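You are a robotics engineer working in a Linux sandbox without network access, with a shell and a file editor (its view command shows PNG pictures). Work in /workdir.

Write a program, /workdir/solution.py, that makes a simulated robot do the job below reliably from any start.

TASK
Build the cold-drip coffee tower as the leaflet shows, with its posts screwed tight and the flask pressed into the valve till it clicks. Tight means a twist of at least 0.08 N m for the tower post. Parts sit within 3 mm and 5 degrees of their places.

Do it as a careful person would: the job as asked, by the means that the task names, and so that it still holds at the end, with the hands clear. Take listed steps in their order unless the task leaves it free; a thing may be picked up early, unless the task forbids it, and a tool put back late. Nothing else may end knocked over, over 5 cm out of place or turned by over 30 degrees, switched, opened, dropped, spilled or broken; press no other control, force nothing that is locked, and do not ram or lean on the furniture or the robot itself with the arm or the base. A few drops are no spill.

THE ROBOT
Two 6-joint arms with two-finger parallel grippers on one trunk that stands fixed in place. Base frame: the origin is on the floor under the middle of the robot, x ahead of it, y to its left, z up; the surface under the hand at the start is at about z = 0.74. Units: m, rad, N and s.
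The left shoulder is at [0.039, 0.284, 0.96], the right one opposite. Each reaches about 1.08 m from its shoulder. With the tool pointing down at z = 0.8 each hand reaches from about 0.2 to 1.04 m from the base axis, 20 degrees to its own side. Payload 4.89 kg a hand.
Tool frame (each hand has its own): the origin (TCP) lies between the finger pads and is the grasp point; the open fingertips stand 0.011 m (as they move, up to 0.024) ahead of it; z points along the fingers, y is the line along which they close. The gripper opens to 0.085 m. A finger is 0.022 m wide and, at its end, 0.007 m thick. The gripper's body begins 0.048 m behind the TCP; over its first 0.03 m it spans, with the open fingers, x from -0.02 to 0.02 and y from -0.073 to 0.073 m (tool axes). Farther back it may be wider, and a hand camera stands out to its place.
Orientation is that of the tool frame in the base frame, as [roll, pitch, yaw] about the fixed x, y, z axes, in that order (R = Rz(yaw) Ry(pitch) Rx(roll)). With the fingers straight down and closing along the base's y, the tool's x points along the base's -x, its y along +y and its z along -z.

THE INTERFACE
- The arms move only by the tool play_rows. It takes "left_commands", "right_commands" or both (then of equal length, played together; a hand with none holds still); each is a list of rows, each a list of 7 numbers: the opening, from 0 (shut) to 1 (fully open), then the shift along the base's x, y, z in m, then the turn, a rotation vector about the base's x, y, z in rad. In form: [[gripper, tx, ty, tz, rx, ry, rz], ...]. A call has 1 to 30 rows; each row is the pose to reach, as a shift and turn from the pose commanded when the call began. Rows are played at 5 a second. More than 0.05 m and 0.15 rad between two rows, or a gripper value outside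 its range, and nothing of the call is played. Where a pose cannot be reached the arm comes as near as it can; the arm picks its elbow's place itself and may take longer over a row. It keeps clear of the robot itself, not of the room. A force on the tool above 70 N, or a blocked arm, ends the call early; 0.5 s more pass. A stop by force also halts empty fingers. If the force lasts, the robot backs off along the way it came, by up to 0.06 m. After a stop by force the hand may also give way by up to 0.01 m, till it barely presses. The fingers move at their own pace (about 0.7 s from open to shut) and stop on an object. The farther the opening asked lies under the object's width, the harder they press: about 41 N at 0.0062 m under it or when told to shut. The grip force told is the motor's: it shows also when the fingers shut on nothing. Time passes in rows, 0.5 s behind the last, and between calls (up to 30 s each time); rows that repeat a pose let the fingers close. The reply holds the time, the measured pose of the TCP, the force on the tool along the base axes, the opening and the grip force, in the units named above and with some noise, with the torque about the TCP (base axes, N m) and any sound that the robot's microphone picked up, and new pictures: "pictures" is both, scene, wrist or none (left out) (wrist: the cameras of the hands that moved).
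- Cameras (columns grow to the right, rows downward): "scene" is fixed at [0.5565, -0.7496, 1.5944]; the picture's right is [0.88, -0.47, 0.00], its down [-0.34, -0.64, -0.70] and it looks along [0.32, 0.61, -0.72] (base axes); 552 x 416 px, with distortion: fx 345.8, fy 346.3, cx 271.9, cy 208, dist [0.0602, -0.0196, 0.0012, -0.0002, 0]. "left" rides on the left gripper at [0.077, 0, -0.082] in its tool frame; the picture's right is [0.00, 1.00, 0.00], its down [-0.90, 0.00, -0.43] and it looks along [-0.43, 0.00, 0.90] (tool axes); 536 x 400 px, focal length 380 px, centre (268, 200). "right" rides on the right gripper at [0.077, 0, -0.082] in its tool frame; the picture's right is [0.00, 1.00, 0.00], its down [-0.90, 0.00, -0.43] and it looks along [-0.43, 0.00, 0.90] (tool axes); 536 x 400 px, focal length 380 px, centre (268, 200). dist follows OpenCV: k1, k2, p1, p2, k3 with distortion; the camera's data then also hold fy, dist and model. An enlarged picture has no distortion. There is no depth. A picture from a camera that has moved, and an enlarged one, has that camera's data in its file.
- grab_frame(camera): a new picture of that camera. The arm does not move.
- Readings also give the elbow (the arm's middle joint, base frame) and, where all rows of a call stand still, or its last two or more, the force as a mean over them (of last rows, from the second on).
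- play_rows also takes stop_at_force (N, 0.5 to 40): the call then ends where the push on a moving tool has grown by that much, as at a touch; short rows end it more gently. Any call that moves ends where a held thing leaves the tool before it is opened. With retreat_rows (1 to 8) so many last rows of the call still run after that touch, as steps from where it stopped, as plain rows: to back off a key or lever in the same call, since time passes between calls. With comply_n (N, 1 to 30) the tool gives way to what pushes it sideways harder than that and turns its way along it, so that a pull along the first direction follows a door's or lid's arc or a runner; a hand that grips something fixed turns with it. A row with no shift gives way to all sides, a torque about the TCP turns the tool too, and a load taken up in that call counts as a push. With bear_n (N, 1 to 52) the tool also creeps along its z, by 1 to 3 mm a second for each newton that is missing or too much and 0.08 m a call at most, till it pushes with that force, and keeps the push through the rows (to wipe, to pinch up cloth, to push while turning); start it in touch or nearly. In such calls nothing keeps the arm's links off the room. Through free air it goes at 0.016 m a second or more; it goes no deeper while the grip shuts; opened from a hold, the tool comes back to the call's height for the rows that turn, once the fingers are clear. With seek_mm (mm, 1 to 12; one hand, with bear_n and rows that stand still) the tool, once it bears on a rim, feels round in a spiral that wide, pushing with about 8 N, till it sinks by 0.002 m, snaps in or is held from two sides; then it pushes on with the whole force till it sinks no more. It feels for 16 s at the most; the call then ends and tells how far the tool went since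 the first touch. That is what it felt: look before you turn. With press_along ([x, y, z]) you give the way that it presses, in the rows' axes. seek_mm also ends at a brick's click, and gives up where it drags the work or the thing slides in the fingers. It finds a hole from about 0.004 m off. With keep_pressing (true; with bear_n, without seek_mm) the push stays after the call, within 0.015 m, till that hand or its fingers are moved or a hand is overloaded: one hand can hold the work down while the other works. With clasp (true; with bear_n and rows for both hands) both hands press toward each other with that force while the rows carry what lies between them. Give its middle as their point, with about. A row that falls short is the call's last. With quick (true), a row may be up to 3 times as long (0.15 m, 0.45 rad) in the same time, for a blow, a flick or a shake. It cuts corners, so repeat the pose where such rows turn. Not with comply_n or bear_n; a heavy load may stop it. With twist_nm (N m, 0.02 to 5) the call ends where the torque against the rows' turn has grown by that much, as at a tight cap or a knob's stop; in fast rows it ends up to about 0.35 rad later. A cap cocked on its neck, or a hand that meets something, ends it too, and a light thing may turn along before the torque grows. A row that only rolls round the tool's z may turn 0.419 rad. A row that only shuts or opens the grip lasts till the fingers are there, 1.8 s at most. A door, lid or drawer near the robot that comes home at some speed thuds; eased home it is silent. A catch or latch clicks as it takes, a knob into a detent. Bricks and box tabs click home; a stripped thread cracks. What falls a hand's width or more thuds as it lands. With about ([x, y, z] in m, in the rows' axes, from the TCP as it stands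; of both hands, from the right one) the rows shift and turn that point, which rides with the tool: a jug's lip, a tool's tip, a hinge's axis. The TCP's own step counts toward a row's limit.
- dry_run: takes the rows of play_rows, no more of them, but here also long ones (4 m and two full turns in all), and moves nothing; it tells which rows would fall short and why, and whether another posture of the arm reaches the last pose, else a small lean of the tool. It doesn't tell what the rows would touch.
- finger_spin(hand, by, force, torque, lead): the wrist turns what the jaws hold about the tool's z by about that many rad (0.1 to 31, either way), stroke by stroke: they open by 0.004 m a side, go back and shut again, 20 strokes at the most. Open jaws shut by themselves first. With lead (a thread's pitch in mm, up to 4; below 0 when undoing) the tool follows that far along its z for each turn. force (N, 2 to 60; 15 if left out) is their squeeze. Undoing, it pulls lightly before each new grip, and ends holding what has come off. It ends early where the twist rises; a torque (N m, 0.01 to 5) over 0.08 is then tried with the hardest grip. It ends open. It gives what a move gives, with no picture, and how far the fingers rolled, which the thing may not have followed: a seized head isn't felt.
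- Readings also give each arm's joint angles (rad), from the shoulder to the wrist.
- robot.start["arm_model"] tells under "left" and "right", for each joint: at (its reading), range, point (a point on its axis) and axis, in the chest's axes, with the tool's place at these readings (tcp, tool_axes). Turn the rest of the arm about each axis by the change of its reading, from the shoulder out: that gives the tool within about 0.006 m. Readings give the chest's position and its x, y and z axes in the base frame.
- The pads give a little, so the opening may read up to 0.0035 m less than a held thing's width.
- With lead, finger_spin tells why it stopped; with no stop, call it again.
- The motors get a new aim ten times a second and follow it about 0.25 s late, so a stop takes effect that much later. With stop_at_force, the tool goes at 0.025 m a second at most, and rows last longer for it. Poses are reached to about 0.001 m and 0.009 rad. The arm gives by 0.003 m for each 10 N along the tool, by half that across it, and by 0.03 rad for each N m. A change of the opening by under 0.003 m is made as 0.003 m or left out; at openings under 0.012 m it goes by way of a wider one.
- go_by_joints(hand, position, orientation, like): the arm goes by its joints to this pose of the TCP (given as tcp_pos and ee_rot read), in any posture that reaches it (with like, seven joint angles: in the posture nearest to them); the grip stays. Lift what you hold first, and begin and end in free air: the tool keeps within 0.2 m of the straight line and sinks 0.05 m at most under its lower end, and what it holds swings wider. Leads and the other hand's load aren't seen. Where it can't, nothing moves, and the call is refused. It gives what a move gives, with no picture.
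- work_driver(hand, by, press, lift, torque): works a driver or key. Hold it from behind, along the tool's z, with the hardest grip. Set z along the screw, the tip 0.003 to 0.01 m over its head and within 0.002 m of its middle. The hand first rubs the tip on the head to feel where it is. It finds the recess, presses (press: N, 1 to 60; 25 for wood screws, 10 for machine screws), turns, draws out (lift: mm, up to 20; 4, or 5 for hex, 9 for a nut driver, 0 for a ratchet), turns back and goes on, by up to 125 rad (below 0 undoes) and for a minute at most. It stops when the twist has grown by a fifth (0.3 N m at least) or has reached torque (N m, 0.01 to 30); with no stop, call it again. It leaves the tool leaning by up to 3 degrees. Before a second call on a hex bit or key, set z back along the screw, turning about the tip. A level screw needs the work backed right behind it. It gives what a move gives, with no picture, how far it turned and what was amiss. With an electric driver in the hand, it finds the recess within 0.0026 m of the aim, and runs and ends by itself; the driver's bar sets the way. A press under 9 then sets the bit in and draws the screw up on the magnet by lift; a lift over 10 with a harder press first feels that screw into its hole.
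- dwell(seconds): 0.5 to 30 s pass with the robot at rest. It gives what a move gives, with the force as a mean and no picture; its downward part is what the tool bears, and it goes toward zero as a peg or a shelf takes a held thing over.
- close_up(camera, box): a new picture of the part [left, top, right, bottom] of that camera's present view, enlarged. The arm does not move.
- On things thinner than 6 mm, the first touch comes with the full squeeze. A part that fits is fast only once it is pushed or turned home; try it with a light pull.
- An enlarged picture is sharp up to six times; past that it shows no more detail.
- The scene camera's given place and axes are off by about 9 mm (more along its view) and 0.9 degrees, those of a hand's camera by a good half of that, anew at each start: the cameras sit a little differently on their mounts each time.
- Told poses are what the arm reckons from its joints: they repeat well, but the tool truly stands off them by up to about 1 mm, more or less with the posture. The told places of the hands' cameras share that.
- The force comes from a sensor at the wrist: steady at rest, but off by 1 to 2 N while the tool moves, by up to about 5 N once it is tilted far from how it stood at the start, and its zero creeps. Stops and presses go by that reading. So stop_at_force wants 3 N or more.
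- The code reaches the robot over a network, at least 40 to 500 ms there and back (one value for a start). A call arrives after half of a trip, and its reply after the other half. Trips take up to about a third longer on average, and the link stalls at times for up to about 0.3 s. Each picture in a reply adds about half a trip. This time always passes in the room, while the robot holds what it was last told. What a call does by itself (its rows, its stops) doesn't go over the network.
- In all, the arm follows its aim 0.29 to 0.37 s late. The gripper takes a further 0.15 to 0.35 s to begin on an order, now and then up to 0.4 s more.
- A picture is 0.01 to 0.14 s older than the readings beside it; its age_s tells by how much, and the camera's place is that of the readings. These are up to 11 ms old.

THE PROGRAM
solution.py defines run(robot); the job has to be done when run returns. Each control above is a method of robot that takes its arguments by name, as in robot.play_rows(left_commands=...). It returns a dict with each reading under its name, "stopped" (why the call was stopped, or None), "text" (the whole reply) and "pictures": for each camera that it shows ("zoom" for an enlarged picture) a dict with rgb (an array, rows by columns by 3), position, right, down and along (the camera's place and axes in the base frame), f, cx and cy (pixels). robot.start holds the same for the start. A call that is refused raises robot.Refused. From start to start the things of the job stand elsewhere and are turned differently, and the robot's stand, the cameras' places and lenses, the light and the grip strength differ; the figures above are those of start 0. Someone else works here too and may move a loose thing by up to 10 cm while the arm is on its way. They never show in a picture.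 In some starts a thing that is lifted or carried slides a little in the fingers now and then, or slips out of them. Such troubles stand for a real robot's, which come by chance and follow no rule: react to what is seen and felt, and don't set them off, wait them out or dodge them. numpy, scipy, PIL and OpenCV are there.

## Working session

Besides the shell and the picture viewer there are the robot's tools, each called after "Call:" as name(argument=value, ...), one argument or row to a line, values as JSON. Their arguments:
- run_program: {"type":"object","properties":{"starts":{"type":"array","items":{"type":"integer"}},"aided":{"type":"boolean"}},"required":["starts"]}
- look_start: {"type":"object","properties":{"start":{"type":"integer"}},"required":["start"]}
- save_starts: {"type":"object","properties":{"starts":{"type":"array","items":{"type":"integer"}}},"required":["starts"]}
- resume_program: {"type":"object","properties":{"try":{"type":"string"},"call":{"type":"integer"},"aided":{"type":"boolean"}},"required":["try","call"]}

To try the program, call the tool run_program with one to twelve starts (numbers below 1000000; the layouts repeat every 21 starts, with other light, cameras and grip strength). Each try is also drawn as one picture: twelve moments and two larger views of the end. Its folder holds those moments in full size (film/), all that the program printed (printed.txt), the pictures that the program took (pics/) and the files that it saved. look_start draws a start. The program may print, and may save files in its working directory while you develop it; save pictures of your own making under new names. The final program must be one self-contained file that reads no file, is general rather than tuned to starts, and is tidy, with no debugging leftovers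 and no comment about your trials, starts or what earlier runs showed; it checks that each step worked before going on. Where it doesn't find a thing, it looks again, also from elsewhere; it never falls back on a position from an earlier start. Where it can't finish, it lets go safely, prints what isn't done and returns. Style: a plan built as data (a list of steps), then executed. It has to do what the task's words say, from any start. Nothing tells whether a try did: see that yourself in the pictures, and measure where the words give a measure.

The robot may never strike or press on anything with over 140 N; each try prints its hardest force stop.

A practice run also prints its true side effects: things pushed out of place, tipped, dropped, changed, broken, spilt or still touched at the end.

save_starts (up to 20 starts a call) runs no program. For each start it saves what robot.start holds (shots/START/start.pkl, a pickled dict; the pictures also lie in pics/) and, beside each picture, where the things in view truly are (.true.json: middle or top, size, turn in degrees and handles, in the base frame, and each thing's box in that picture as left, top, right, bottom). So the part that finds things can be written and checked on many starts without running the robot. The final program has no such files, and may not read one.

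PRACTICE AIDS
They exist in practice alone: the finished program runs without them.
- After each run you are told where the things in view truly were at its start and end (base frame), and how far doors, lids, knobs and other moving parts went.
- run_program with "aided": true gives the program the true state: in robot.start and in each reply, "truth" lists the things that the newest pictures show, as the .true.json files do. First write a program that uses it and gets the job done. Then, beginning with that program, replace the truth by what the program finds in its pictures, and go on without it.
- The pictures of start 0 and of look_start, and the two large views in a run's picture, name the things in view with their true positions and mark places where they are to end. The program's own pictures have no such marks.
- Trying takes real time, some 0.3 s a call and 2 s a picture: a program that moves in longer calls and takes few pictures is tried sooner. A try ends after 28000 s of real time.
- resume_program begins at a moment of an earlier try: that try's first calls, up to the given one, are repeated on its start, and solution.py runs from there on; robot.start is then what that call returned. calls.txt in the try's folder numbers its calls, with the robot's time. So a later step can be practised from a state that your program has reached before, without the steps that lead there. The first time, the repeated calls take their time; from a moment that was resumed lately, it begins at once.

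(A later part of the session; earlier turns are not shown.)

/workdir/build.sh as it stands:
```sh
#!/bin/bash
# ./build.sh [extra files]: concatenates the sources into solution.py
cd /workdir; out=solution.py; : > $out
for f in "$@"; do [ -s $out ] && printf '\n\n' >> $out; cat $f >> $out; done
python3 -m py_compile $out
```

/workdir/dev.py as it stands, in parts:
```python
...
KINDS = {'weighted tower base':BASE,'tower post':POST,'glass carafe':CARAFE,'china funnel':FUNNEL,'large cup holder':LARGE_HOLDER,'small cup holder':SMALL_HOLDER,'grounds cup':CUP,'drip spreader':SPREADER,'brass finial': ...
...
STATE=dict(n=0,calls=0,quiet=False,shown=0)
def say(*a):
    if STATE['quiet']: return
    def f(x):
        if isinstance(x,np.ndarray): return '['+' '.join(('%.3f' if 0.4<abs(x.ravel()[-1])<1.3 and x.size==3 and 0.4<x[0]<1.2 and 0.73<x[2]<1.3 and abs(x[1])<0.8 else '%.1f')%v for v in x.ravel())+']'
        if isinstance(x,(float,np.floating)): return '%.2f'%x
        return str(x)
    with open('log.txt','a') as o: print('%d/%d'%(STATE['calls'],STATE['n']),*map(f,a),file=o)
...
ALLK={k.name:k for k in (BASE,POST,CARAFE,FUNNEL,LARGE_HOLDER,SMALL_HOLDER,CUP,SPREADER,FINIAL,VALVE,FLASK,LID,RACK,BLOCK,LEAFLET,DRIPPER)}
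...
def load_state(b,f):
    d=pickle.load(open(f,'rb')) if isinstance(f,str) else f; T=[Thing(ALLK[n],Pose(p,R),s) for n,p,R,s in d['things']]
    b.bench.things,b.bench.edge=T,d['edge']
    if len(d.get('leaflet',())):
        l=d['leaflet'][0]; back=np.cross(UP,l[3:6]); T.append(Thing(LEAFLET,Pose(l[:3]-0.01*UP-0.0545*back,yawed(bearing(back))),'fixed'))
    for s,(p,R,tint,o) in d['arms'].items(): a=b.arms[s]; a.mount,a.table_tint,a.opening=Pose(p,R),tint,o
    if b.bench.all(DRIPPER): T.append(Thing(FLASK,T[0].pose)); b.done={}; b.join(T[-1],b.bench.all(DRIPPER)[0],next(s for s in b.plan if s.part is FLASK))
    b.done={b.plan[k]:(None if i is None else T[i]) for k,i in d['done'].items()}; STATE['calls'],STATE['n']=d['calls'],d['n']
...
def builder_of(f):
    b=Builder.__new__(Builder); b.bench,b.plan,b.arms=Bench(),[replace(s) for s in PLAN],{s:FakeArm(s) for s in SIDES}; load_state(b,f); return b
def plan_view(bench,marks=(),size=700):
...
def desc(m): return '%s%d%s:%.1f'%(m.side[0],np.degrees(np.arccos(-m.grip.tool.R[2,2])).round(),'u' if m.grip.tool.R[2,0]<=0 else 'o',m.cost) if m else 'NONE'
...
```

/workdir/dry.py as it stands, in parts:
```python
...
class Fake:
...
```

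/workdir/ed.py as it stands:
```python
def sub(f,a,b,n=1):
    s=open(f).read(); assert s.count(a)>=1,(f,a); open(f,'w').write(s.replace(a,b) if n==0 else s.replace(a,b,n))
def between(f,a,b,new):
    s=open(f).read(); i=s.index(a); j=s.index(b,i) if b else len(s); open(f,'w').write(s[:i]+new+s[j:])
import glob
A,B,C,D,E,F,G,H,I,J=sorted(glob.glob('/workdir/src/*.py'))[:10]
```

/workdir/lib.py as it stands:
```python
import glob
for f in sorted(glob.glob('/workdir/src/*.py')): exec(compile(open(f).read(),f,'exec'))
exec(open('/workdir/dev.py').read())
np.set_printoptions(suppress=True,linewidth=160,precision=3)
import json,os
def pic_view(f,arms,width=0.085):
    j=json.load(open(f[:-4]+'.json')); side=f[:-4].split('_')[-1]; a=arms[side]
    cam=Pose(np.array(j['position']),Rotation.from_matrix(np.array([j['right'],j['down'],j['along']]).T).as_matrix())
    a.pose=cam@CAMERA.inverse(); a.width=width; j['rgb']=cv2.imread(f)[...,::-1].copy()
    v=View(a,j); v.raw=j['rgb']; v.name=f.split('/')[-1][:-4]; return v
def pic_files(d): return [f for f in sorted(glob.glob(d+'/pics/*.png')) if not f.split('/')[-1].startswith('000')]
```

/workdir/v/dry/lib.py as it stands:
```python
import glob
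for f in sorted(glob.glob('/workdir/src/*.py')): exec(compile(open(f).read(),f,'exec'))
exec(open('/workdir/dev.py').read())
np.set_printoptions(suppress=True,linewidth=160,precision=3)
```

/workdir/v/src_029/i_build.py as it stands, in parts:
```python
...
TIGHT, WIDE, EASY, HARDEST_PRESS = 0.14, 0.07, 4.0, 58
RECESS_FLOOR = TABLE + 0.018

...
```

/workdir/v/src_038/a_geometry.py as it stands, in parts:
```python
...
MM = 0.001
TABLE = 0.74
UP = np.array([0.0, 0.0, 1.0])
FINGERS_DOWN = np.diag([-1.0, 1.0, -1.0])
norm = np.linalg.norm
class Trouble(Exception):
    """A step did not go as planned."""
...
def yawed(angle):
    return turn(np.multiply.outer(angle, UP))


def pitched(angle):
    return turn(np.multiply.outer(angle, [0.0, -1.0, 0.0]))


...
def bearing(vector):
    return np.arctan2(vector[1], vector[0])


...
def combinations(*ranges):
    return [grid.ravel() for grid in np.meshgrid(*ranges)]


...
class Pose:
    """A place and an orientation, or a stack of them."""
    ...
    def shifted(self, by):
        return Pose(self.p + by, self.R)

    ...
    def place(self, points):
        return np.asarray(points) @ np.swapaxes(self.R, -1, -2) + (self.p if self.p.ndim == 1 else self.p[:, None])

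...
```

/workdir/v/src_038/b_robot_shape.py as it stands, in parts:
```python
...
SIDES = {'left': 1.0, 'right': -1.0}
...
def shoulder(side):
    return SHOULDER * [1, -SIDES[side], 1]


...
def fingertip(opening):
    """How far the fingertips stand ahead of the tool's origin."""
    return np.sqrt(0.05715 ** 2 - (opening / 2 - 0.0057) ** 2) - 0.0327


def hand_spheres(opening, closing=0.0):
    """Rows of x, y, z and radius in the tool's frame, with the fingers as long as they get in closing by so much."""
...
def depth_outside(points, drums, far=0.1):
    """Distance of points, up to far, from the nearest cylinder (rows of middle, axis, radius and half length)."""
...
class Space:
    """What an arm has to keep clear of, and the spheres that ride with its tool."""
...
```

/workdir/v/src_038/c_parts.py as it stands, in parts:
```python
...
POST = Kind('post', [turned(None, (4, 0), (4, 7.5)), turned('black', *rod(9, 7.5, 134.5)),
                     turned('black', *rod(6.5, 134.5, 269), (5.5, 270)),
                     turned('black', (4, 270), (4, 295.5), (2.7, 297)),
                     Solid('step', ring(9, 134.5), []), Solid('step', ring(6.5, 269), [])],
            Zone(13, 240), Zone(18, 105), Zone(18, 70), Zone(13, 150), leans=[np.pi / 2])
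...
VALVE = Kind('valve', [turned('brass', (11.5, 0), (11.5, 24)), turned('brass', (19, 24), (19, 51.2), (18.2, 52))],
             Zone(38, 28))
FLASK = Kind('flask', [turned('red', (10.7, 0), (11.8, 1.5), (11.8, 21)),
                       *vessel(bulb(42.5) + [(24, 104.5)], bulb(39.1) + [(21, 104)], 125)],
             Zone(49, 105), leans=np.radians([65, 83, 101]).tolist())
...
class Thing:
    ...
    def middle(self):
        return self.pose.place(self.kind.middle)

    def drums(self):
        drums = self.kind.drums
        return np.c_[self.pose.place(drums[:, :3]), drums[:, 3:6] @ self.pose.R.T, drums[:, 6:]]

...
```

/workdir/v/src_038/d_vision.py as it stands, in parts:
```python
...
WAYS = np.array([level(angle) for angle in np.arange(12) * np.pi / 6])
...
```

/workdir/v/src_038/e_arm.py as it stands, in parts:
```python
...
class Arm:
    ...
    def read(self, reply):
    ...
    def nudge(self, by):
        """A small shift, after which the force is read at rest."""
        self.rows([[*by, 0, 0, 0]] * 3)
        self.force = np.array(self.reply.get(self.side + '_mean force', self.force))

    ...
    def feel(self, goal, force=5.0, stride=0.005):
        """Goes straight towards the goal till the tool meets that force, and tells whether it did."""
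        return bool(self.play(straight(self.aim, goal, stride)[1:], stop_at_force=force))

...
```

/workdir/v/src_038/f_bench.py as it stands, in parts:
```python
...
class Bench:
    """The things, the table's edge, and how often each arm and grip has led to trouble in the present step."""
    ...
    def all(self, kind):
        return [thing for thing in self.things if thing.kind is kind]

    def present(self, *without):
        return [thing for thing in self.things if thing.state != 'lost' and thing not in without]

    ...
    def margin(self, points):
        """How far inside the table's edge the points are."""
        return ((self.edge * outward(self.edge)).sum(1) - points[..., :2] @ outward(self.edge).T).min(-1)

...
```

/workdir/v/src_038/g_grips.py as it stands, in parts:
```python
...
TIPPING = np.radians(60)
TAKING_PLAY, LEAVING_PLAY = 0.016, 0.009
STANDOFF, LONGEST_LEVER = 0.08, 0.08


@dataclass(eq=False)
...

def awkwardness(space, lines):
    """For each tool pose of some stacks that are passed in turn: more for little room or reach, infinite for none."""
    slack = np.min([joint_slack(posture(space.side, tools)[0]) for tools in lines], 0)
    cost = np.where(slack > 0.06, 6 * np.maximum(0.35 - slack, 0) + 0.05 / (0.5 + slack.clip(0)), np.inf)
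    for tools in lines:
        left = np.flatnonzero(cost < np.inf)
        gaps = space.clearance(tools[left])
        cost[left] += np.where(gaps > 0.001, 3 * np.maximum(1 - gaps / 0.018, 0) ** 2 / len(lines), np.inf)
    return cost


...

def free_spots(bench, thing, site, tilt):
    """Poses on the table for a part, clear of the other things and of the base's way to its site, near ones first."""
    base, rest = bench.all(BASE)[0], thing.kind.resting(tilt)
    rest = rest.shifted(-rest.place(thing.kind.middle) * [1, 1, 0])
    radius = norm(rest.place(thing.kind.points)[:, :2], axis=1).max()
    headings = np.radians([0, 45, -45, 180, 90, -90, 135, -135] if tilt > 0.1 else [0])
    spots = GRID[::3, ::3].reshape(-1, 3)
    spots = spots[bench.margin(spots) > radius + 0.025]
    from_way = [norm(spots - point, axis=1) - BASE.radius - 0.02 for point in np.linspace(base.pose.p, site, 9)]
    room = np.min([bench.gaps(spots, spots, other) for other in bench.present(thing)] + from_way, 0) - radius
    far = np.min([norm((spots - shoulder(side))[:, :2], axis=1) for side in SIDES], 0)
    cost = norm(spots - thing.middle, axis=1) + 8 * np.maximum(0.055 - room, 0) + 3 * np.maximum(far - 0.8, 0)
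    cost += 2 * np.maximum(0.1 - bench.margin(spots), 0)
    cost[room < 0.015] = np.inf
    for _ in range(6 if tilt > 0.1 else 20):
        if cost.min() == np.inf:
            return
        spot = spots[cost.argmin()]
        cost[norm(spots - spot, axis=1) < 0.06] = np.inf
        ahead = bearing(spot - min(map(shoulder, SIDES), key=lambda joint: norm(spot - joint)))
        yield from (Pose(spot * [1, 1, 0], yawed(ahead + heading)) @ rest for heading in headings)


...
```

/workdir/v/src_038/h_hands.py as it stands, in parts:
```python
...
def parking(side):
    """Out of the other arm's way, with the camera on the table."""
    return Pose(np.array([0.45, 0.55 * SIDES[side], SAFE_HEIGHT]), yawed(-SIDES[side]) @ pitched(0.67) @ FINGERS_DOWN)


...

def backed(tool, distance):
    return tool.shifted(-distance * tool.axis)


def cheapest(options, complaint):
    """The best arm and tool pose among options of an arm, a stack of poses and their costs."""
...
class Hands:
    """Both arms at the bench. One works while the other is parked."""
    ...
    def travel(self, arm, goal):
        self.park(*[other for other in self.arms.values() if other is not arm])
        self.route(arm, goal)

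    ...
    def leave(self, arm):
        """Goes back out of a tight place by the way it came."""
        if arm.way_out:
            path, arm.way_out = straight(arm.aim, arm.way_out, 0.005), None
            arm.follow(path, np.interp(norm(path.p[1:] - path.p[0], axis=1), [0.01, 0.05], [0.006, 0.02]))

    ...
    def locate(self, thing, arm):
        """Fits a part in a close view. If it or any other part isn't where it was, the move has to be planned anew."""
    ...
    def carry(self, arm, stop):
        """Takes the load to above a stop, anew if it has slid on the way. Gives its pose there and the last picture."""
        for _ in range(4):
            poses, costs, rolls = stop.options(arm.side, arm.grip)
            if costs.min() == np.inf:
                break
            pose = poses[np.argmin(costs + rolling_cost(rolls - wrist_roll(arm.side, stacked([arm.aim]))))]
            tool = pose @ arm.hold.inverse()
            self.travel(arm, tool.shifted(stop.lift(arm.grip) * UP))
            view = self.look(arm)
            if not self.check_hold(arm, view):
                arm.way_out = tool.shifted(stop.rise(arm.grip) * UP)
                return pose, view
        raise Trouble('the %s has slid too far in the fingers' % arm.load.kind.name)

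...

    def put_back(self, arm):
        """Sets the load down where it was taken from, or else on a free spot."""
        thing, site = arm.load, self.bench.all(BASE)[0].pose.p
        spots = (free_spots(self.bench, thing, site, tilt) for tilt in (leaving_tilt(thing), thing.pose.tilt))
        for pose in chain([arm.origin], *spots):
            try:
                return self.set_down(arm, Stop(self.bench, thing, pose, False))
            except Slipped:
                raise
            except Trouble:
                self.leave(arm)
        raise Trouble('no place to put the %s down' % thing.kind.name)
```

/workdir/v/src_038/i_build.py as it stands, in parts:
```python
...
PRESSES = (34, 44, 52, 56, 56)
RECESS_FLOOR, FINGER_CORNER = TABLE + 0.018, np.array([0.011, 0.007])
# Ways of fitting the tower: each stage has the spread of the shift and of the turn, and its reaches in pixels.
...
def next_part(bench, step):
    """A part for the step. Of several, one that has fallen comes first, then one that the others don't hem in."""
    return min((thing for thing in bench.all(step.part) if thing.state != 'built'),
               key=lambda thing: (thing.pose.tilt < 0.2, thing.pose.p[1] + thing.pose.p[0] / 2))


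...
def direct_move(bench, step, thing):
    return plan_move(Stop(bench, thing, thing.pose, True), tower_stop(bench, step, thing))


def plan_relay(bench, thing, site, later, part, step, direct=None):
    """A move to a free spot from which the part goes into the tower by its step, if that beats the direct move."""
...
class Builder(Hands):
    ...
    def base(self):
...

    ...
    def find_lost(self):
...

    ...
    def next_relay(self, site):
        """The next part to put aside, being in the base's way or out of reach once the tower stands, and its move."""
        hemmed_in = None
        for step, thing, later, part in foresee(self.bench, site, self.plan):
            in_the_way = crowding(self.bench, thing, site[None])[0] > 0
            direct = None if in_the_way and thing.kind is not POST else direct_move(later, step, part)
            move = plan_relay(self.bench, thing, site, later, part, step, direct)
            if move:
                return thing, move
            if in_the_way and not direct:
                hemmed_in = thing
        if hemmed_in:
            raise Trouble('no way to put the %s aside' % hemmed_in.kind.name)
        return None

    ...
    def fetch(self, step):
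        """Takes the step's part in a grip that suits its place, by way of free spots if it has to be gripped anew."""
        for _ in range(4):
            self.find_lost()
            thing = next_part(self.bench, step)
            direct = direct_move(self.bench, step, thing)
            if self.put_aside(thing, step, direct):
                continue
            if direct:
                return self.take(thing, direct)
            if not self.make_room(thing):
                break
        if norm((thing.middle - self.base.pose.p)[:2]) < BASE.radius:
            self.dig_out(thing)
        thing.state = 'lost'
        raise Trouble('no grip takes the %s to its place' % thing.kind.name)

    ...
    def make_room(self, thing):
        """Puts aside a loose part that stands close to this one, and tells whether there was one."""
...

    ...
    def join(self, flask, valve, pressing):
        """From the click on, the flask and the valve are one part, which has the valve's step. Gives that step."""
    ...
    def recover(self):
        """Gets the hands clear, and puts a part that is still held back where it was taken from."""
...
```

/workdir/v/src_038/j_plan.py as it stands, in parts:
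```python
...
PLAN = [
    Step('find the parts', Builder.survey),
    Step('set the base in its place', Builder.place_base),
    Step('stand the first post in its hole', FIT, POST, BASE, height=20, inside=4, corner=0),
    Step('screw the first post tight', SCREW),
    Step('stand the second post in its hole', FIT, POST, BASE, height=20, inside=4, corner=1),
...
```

```bash
cd /workdir; export OMP_NUM_THREADS=1; ls -l --time-style=full-iso runs/037_start67 | awk '{print $7,$9}' | sort | sed -n '2,3p;$p'; ls -l --time-style=full-iso runs/037_start67/view115.pkl runs/037_start67/view172.pkl runs/039_start93/view001.pkl runs/039_start93/view135.pkl| awk '{print $6,$7,$9}'; nproc
cat > v/fall2.py <<'EOF'
"""fall2.py KINDS N MODE [seed]: a part lies fallen (MODE near: against a fixed thing; any: anywhere; far: far out). Can the step be done?"""
import sys
args=sys.argv[1:]; sys.argv=sys.argv[:1]
exec(open('dry.py').read().split('for S in map')[0])
def search(s,t,v):
    if t.pose.tilt>0.01 and abs(t.pose.tilt-TIPPING)<0.05: t.pose=Pose(np.r_[t.middle[:2],TABLE])
    t.state='loose'; return True
Bench.search=search; Bench.review=lambda *a:None; verify=lambda *a:None
def quick_find(s,t): search(s.bench,t,None); s.just_found.add(t)
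Hands.find_again=quick_find
Builder.seat=lambda *a:None; Builder.confirm=lambda s,t,*a:(setattr(t,'state','built'),True)[1]
if hasattr(Builder,'shove'):
    sh=Builder.shove
    def shove(s,t):
        p=t.middle; r=sh(s,t); OUT.append('SHOVE%d'%(norm(t.middle-p)/MM)); return r
    Builder.shove=shove
STATE['quiet']=True
rng=np.random.default_rng(int(args[3]) if len(args)>3 else 0); fails=0; total=0
for name in args[0].split(','):
  kind=ALLK[name]; print(name,'stances',[int(np.degrees(s.tilt).round()) for s in kind.stances])
  for trial in range(int(args[1])):
    S=rng.choice([44,48,50,59,60,61,62,67,70,74]); k=rng.choice([i for i,s in enumerate(PLAN) if s.part is kind and s.onto])
    f=sorted(glob.glob('runs/036_start%d/state%02d_*.pkl'%(S,k)))[0]
    R=Fake(pickle.load(open('shots/1001/start.pkl','rb'))); R.o={}; OUT=[]; t0=time.process_time()
    b=Builder(R,PLAN); load_state(b,f)
    for arm in b.arms.values(): arm.pose=arm.aim=R.pose[arm.side]=parking(arm.side)
    t=next_part(b.bench,b.plan[k]); fallen=[s for s in kind.stances if s.tilt>0.01] or kind.stances
    fixed=np.vstack([x.drums() for x in b.bench.things if x.state in ('fixed','built')]); home=t.middle
    for _ in range(20000):
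        st=fallen[rng.integers(len(fallen))]; c=np.array([*rng.uniform([0.55,-0.65],[1.1,0.7]),0]); pose=Pose(c,yawed(rng.uniform(0,6.28)))@st.shifted(-st.place(kind.middle)*[1,1,0])
        if norm((c-home)[:2])>0.25: continue
        P=pose.place(kind.points)
        if depth_outside(P,b.bench.drums(t)).min()>-0.002 and b.bench.margin(P).min()>0 and (args[2]!='near' or depth_outside(P,fixed).min()<0.008): break
    t.pose=pose; near=min(b.bench.present(t),key=lambda o:depth_outside(P,o.drums()).min()); gap=depth_outside(P,near.drums()).min(); im=plan_view(b.bench); res=''
    for a in range(3):
        try: b.fetch(b.plan[k]); res+=' OK'; break
        except Trouble as e:
            res+=' ['+str(e)[:24]+']'; b.recover()
    total+=1; fails+=not res.endswith('OK')
    print('  %d S%d k%d'%(trial,S,k),c[:2].round(2),'tilt %d head %d gap %d %s'%(np.degrees(pose.tilt),np.degrees(bearing(pose.axis)),gap/MM,near.kind.name),','.join(o.split()[-1] for o in OUT),res,'cpu %.0f'%(time.process_time()-t0),flush=True)
    if not res.endswith('OK'): cv2.imwrite('v/fall_%s_%d.png'%(name[:3],trial),im[...,::-1])
print('fails',fails,'of',total)
EOF
rm -f v/fall_*.png; (timeout 500 python3 v/fall2.py valve,finial,spreader,lid 6 near > v/f1.txt 2>&1 &) ; timeout 500 python3 v/fall2.py cup,carafe,funnel,flask,post 5 near > v/f2.txt 2>&1; sleep 5; cat v/f1.txt v/f2.txt
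```

```text
00:00:00.000000000 calls.txt
00:00:00.000000000 film.png
18:55:37.042012901 film
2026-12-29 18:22:39.891251991 runs/037_start67/view115.pkl
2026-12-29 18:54:19.578822300 runs/037_start67/view172.pkl
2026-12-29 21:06:03.987594808 runs/039_start93/view001.pkl
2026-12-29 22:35:28.024495142 runs/039_start93/view135.pkl
1
valve stances [180, 0, 73, 90]
  0 S70 k18 [ 0.69 -0.32] tilt 179 head -40 gap 7 block r25o  [no grip takes the valve ] [no grip takes the valve ] [no grip takes the valve ] cpu 149
numpy/_core/fromnumeric.py:3860: RuntimeWarning: Mean of empty slice.
  return _methods._mean(a, axis=axis, dtype=dtype,
numpy/_core/_methods.py:144: RuntimeWarning: invalid value encountered in scalar divide
  ret = ret.dtype.type(ret / rcount)
Traceback (most recent call last):
  File "/workdir/v/fall2.py", line 36, in <module>
    try: b.fetch(b.plan[k]); res+=' OK'; break
         ~~~~~~~^^^^^^^^^^^
  File "/workdir/src/i_build.py", line 313, in fetch
    direct = direct_move(self.bench, step, thing)
  File "/workdir/src/i_build.py", line 72, in direct_move
    return plan_move(Stop(bench, thing, thing.pose, True), tower_stop(bench, step, thing))
                                                           ~~~~~~~~~~^^^^^^^^^^^^^^^^^^^^
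  File "/workdir/src/i_build.py", line 49, in tower_stop
    return Stop(bench, thing, goal(bench, step), False, step.inside * MM)
                              ~~~~^^^^^^^^^^^^^
  File "/workdir/src/i_build.py", line 38, in goal
    frame = Pose(middle + step.height * MM * UP, yawed(bearing(things[0].pose.p - middle)))
                                                               ~~~~~~^^^
IndexError: list index out of range
cup stances [180, 0, 66, 90]
  0 S70 k11 [ 0.69 -0.32] tilt 179 head -40 gap 0 block r135o,r0u  OK cpu 4
  1 S61 k11 [ 0.7  -0.39] tilt 179 head -49 gap 0 block r135o,r0u  OK cpu 3
  2 S67 k11 [ 0.76 -0.43] tilt 66 head 135 gap 1 block r25u  OK cpu 1
  3 S74 k11 [ 1.02 -0.41] tilt 179 head 170 gap 0 leaflet r135o,r0u  OK cpu 5
  4 S44 k11 [ 0.76 -0.43] tilt 179 head 136 gap 0 block r0u,r0u,r0u,r0u,r12o,r12o,r12o,r12o,r12u,r12u,r12u,r12u  [no grip takes the cup to] [no grip takes the cup to] [no grip takes the cup to] cpu 29
carafe stances [102, 180, 0, 90]
  0 S67 k8 [ 0.79 -0.1 ] tilt 90 head 32 gap 0 base l65o,r0u  OK cpu 5
  1 S67 k8 [ 0.79 -0.09] tilt 179 head 30 gap -1 base r0u  [no grip takes the carafe] [no grip takes the carafe] [no grip takes the carafe] cpu 6
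  2 S67 k8 [ 0.82 -0.04] tilt 179 head 157 gap 0 base   [no grip takes the carafe] [no grip takes the carafe] [no grip takes the carafe] cpu 4
  3 S44 k8 [ 0.68 -0.45] tilt 179 head 87 gap -1 block r0u,r0u  [no grip takes the carafe] [no grip takes the carafe] [no grip takes the carafe] cpu 9
/workdir/src/e_arm.py:34: UserWarning: Gimbal lock detected. Setting third angle to zero since it is not possible to uniquely determine all angles.
  self.read(getattr(self.robot, control)(**arguments))
  4 S50 k8 [ 0.75 -0.28] tilt 101 head -76 gap 6 block r90o,r0u  OK cpu 5
funnel stances [180, 0]
  0 S67 k9 [0.78 0.1 ] tilt 179 head -85 gap 7 base   [no grip takes the funnel] [no grip takes the funnel] [no grip takes the funnel] cpu 83
  1 S74 k9 [ 0.6  -0.06] tilt 179 head -57 gap 2 base   [no grip takes the funnel] [no grip takes the funnel] [no grip takes the funnel] cpu 85
  2 S44 k9 [ 0.79 -0.37] tilt 179 head -39 gap 0 block r0u,r0u,r0u  [no grip takes the funnel] [no grip takes the funnel] [no grip takes the funnel] cpu 108
  3 S48 k9 [ 0.57 -0.03] tilt 179 head 68 gap 1 base   [no grip takes the funnel] [no grip takes the funnel] [no grip takes the funnel] cpu 77
```

```bash
cd /workdir; export OMP_NUM_THREADS=1; pkill -f fall2.py
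cat > v/e3.py <<'EOF'
exec(open('ed.py').read())
between(G,"    far = np.min([norm((spots - shoulder(side))[:, :2], axis=1) for side in SIDES], 0)\n    cost = norm(spots - thing.middle","    cost[room < 0.015] = np.inf",
"    cost = norm(spots - thing.middle, axis=1) + spot_costs(bench, spots, room)\n")
sub(G,"def free_spots(bench",'''def spot_costs(bench, spots, room):
    """For spots on the table: more for little room, for a long reach and near the edge."""
    far = np.min([norm((spots - shoulder(side))[:, :2], axis=1) for side in SIDES], 0)
    near_edge = np.maximum(0.1 - bench.margin(spots), 0)
    return 8 * np.maximum(0.055 - room, 0) + 3 * np.maximum(far - 0.8, 0) + 2 * near_edge


def shoves(bench, thing):
    """Shifts over the table that are clear for a part, first those that bring it best into the open."""
    shifts = np.vstack([length * WAYS for length in (0.04, 0.07, 0.1)])
    swept = thing.pose.place(thing.kind.skin) + np.multiply.outer(np.linspace(0, 1, 8), shifts)[:, :, None]
    room, spots = depth_outside(swept, bench.drums(thing)).min(-1), thing.middle + shifts
    clear = room.min(0) > min(room[0, 0], 0.005) - 0.004
    clear &= bench.margin(spots) > min(0.08, bench.margin(thing.middle) + 0.02)
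    return shifts[clear][np.argsort((norm(shifts, axis=1) + spot_costs(bench, spots, room[-1]))[clear])]


def plan_shove(bench, thing):
    """The arm, the tool's pose behind a part and its stroke from there, for the best shove. None if there is none."""
    floor = thing.pose.place(thing.kind.points)[:, 2].min()
    if floor > TABLE + 0.045 or thing.kind in (POST, FLASK) and thing.pose.tilt < 0.2:
        return None
    tilts, headings, rolls = combinations(np.arange(5) * 0.2, np.arange(12) * np.pi / 6, np.arange(8) * np.pi / 4)
    turns = yawed(headings) @ pitched(tilts) @ FINGERS_DOWN @ yawed(rolls)
    heights = floor + 0.005 + np.abs(turns[:, 2, :2]) @ FINGER_CORNER
    for shift in shoves(bench, thing):
        way = shift / norm(shift)
        line = thing.middle - np.outer(np.arange(100) * 0.002, way)
        behind = line[np.argmax(depth_outside(line, thing.drums()) > 0.02)]
        tools, stroke = backed(Pose(behind * [1, 1, 0] + np.outer(heights, UP), turns), fingertip(0)), shift + 0.01 * way
        down, along = ([tools.shifted(share * by) for share in (0, 0.33, 0.67, 1)] for by in (STANDOFF * UP, stroke))
        costs = {side: awkwardness(Space(side, bench.drums(), hand_spheres(0)), down) + tilts
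                 + awkwardness(Space(side, bench.drums(thing), hand_spheres(0)), along + [down[-1].shifted(stroke)])
                 for side in SIDES}
        side = min(SIDES, key=lambda side: costs[side].min())
        if costs[side].min() < 6:
            return side, tools[costs[side].argmin()], stroke
    return None


def free_spots(bench''')
sub(G,"STANDOFF, LONGEST_LEVER = 0.08, 0.08\n","STANDOFF, LONGEST_LEVER = 0.08, 0.08\nFINGER_CORNER = np.array([0.011, 0.007])\n")
sub(I,"RECESS_FLOOR, FINGER_CORNER = TABLE + 0.018, np.array([0.011, 0.007])","RECESS_FLOOR = TABLE + 0.018")
sub(H,'''def backed(tool, distance):
    return tool.shifted(-distance * tool.axis)


''','')
sub(G,"def awkwardness(",'''def backed(tool, distance):
    return tool.shifted(-distance * tool.axis)


def awkwardness(''')
sub(H,"    def put_back(self, arm):",'''    def shove(self, thing):
        """Pushes a part that no grip suits out into the open with shut fingers, and tells whether there was a way."""
        shove, before = plan_shove(self.bench, thing), thing.middle
        if shove:
            side, tool, stroke = shove
            say('shove', thing.kind.name, side, stroke / MM, 'tilt', np.degrees(np.pi - tool.tilt))  # DEV
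            arm = self.arms[side]
            arm.opening = 0.0
            self.travel(arm, tool.shifted(STANDOFF * UP))
            self.locate(thing, arm)
            tool, thing.state = tool.shifted(thing.middle - before), 'lost'
            arm.way_out = tool.shifted(STANDOFF * UP)
            arm.shift(arm.way_out)
            if not arm.feel(tool):
                arm.feel(tool.shifted(stroke), 8, 0.003)
                say('  shoved', (arm.pose.p - tool.p) / MM, arm.force)  # DEV
                thing.pose = thing.pose.shifted(arm.pose.p - tool.p)
                arm.nudge(-0.008 * stroke / norm(stroke))
                arm.way_out = arm.aim.shifted(STANDOFF * UP)
            self.leave(arm)
        return bool(shove)

    def put_back(self, arm):''')
sub(I,'''        for _ in range(4):
            self.find_lost()
            thing = next_part(self.bench, step)''','''        for count in range(6):
            self.find_lost()
            thing = next_part(self.bench, step)''')
sub(I,'''            if not self.make_room(thing):
                break
''','''            remedies = (self.shove, self.make_room) if count % 2 else (self.make_room, self.shove)
            if not any(remedy(thing) for remedy in remedies):
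                break
''')
sub(I,'''        if hemmed_in:
            raise Trouble(''','''        if hemmed_in:
            self.shove(hemmed_in)
            raise Trouble(''')
EOF
python3 v/e3.py; cat > v/g2.py <<'EOF'
import sys
exec(open('lib.py').read())
b=builder_of('runs/039_start93/state18_393.pkl'); bench=b.bench
v=bench.all(VALVE)[0]; v.state='loose'
t0=time.process_time(); print(shoves(bench,v)[:6]/MM); side,tool,stroke=plan_shove(bench,v); print(side,tool.p,tool.axis,stroke,time.process_time()-t0)
v.pose=v.pose.shifted(stroke*0.87); print(desc(direct_move(bench,b.plan[18],v)),desc(plan_relay(bench,v,b.base.pose.p,bench,v,b.plan[18])))
EOF
python3 v/g2.py; sed -i "s/if depth_outside(P,b.bench.drums(t)).min()>-0.002/if pose.tilt<float(os.environ.get('TILT',9)) and depth_outside(P,b.bench.drums(t)).min()>-0.002/; s/for a in range(3):/for a in range(2):/; s/except Trouble as e:/except (Trouble,LookupError) as e:/" v/fall2.py; TILT=2.4 timeout 400 python3 v/fall2.py valve,finial,spreader,post 5 near 2>&1 | grep -v Warn
```

```text
[[  0.     70.      0.   ]
 [  0.    100.      0.   ]
 [ 50.    -86.603   0.   ]
 [ 35.     60.622   0.   ]
 [ 60.622 -35.      0.   ]
 [-50.     86.603   0.   ]]
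right [ 0.805 -0.278  0.771] [ 0.172  0.099 -0.98 ] [0.   0.08 0.  ] 0.154358051
r45o:1.7 r45o:1.4
valve stances [180, 0, 73, 90]
  0 S70 k18 [ 0.69 -0.44] tilt 72 head -108 gap 3 block r35o  OK cpu 1
  1 S44 k18 [ 0.65 -0.14] tilt 90 head 57 gap 3 base SHOVE110,r75o,r12o  OK cpu 24
  2 S70 k18 [ 0.67 -0.37] tilt 90 head 141 gap 1 block l45o  OK cpu 1
  3 S48 k18 [ 0.79 -0.21] tilt 90 head -79 gap 2 block r0u,SHOVE80,r55o  OK cpu 6
  4 S60 k18 [0.82 0.02] tilt 72 head 114 gap 4 base   [no clear way for the lef] [no clear way for the lef] cpu 8
finial stances [0, 90]
  0 S70 k16 [ 1.01 -0.19] tilt 90 head -7 gap 6 leaflet SHOVE80,SHOVE109,r90u  OK cpu 49
  1 S61 k15 [ 0.74 -0.31] tilt 90 head -12 gap 7 block r0u,SHOVE109,r90u  OK cpu 15
  2 S70 k17 [ 0.77 -0.33] tilt 90 head -58 gap 0 block r25o,SHOVE79,r90u  OK cpu 17
  3 S50 k16 [ 0.75 -0.04] tilt 90 head 175 gap 5 base SHOVE109,l55o  OK cpu 15
  4 S48 k15 [ 0.7  -0.11] tilt 90 head 0 gap 3 base r0u,SHOVE79,r0u,SHOVE49,r55u  OK cpu 73
spreader stances [114, 0]
  0 S61 k12 [0.75 0.13] tilt 114 head -98 gap 0 base SHOVE80,SHOVE50,SHOVE50,SHOVE50,l0u,l90u  OK cpu 82
  1 S48 k12 [ 0.79 -0.21] tilt 114 head 119 gap 3 block r0u,SHOVE80,r90u  OK cpu 46
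  2 S62 k12 [ 0.76 -0.2 ] tilt 114 head 144 gap -1 block r90u  OK cpu 9
  3 S48 k12 [ 0.71 -0.21] tilt 114 head -30 gap 6 block r0u,SHOVE50,r90u  OK cpu 14
  4 S62 k12 [ 0.69 -0.33] tilt 114 head 29 gap 7 block r0u,SHOVE50,r90u  OK cpu 39
```

```bash
cd /workdir; ls runs | tail -2; grep -n "shove" src/*.py | cut -c1-140; md5sum solution.py v/final_038.py
```

```text
038_start99
039_start93
src/g_grips.py:142:def shoves(bench, thing):
src/g_grips.py:152:def plan_shove(bench, thing):
src/g_grips.py:153:    """The arm, the tool's pose behind a part and its stroke from there, for the best shove. None if there is none."""
src/g_grips.py:160:    for shift in shoves(bench, thing):
src/h_hands.py:275:    def shove(self, thing):
src/h_hands.py:277:        shove, before = plan_shove(self.bench, thing), thing.middle
src/h_hands.py:278:        if shove:
src/h_hands.py:279:            side, tool, stroke = shove
src/h_hands.py:280:            say('shove', thing.kind.name, side, stroke / MM, 'tilt', np.degrees(np.pi - tool.tilt))  # DEV
src/h_hands.py:290:                say('  shoved', (arm.pose.p - tool.p) / MM, arm.force)  # DEV
src/h_hands.py:295:        return bool(shove)
src/i_build.py:228:            self.shove(hemmed_in)
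src/i_build.py:319:            remedies = (self.shove, self.make_room) if count % 2 else (self.make_room, self.shove)
a657bc74b6b62c7011505d8243e9c8e6  solution.py
849e8c0285924e5cceac44658b26f975  v/final_038.py
```

```bash
cd /workdir; ls; md5sum solution.py v/final_038.py; cat mk.sh; wc -l src/*
```

```text
__pycache__
base_lib.py
build.sh
col.py
dev.py
dry.py
dry_fall.py
ds.py
ed.py
exp1.py
exp2.py
exp3.py
exp4.py
find_test.py
fixL0.npy
hold_test.py
k.py
kin.py
leaf_test.py
lib.py
mk.sh
mont.py
pics
plan_test.py
prof.py
runs
shots
solution.py
src
start0
stats.py
survey_test.py
t.py
tools_list.py
v
vis0.py
a657bc74b6b62c7011505d8243e9c8e6  solution.py
849e8c0285924e5cceac44658b26f975  v/final_038.py
#!/bin/bash
# ./mk.sh [state.pkl] : dev build (with optional resume state).  ./mk.sh final : tidy build
cd /workdir
if [ "$1" = final ]; then ./build.sh src/*.py; sed -i '/# DEV$/d' solution.py; python3 -m py_compile solution.py; exit; fi
: > v/resume.py
[ -n "$1" ] && python3 -c "import base64,sys;print('RESUME=%r'%base64.b64encode(open('$1','rb').read()).decode())" > v/resume.py
[ -f tweak.py ] && cat tweak.py >> v/resume.py
./build.sh src/*.py dev.py v/resume.py
   109 src/a_geometry.py
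   230 src/b_robot_shape.py
   183 src/c_parts.py
   425 src/d_vision.py
   114 src/e_arm.py
   149 src/f_bench.py
   218 src/g_grips.py
   309 src/h_hands.py
   587 src/i_build.py
    52 src/j_plan.py
  2376 total
```

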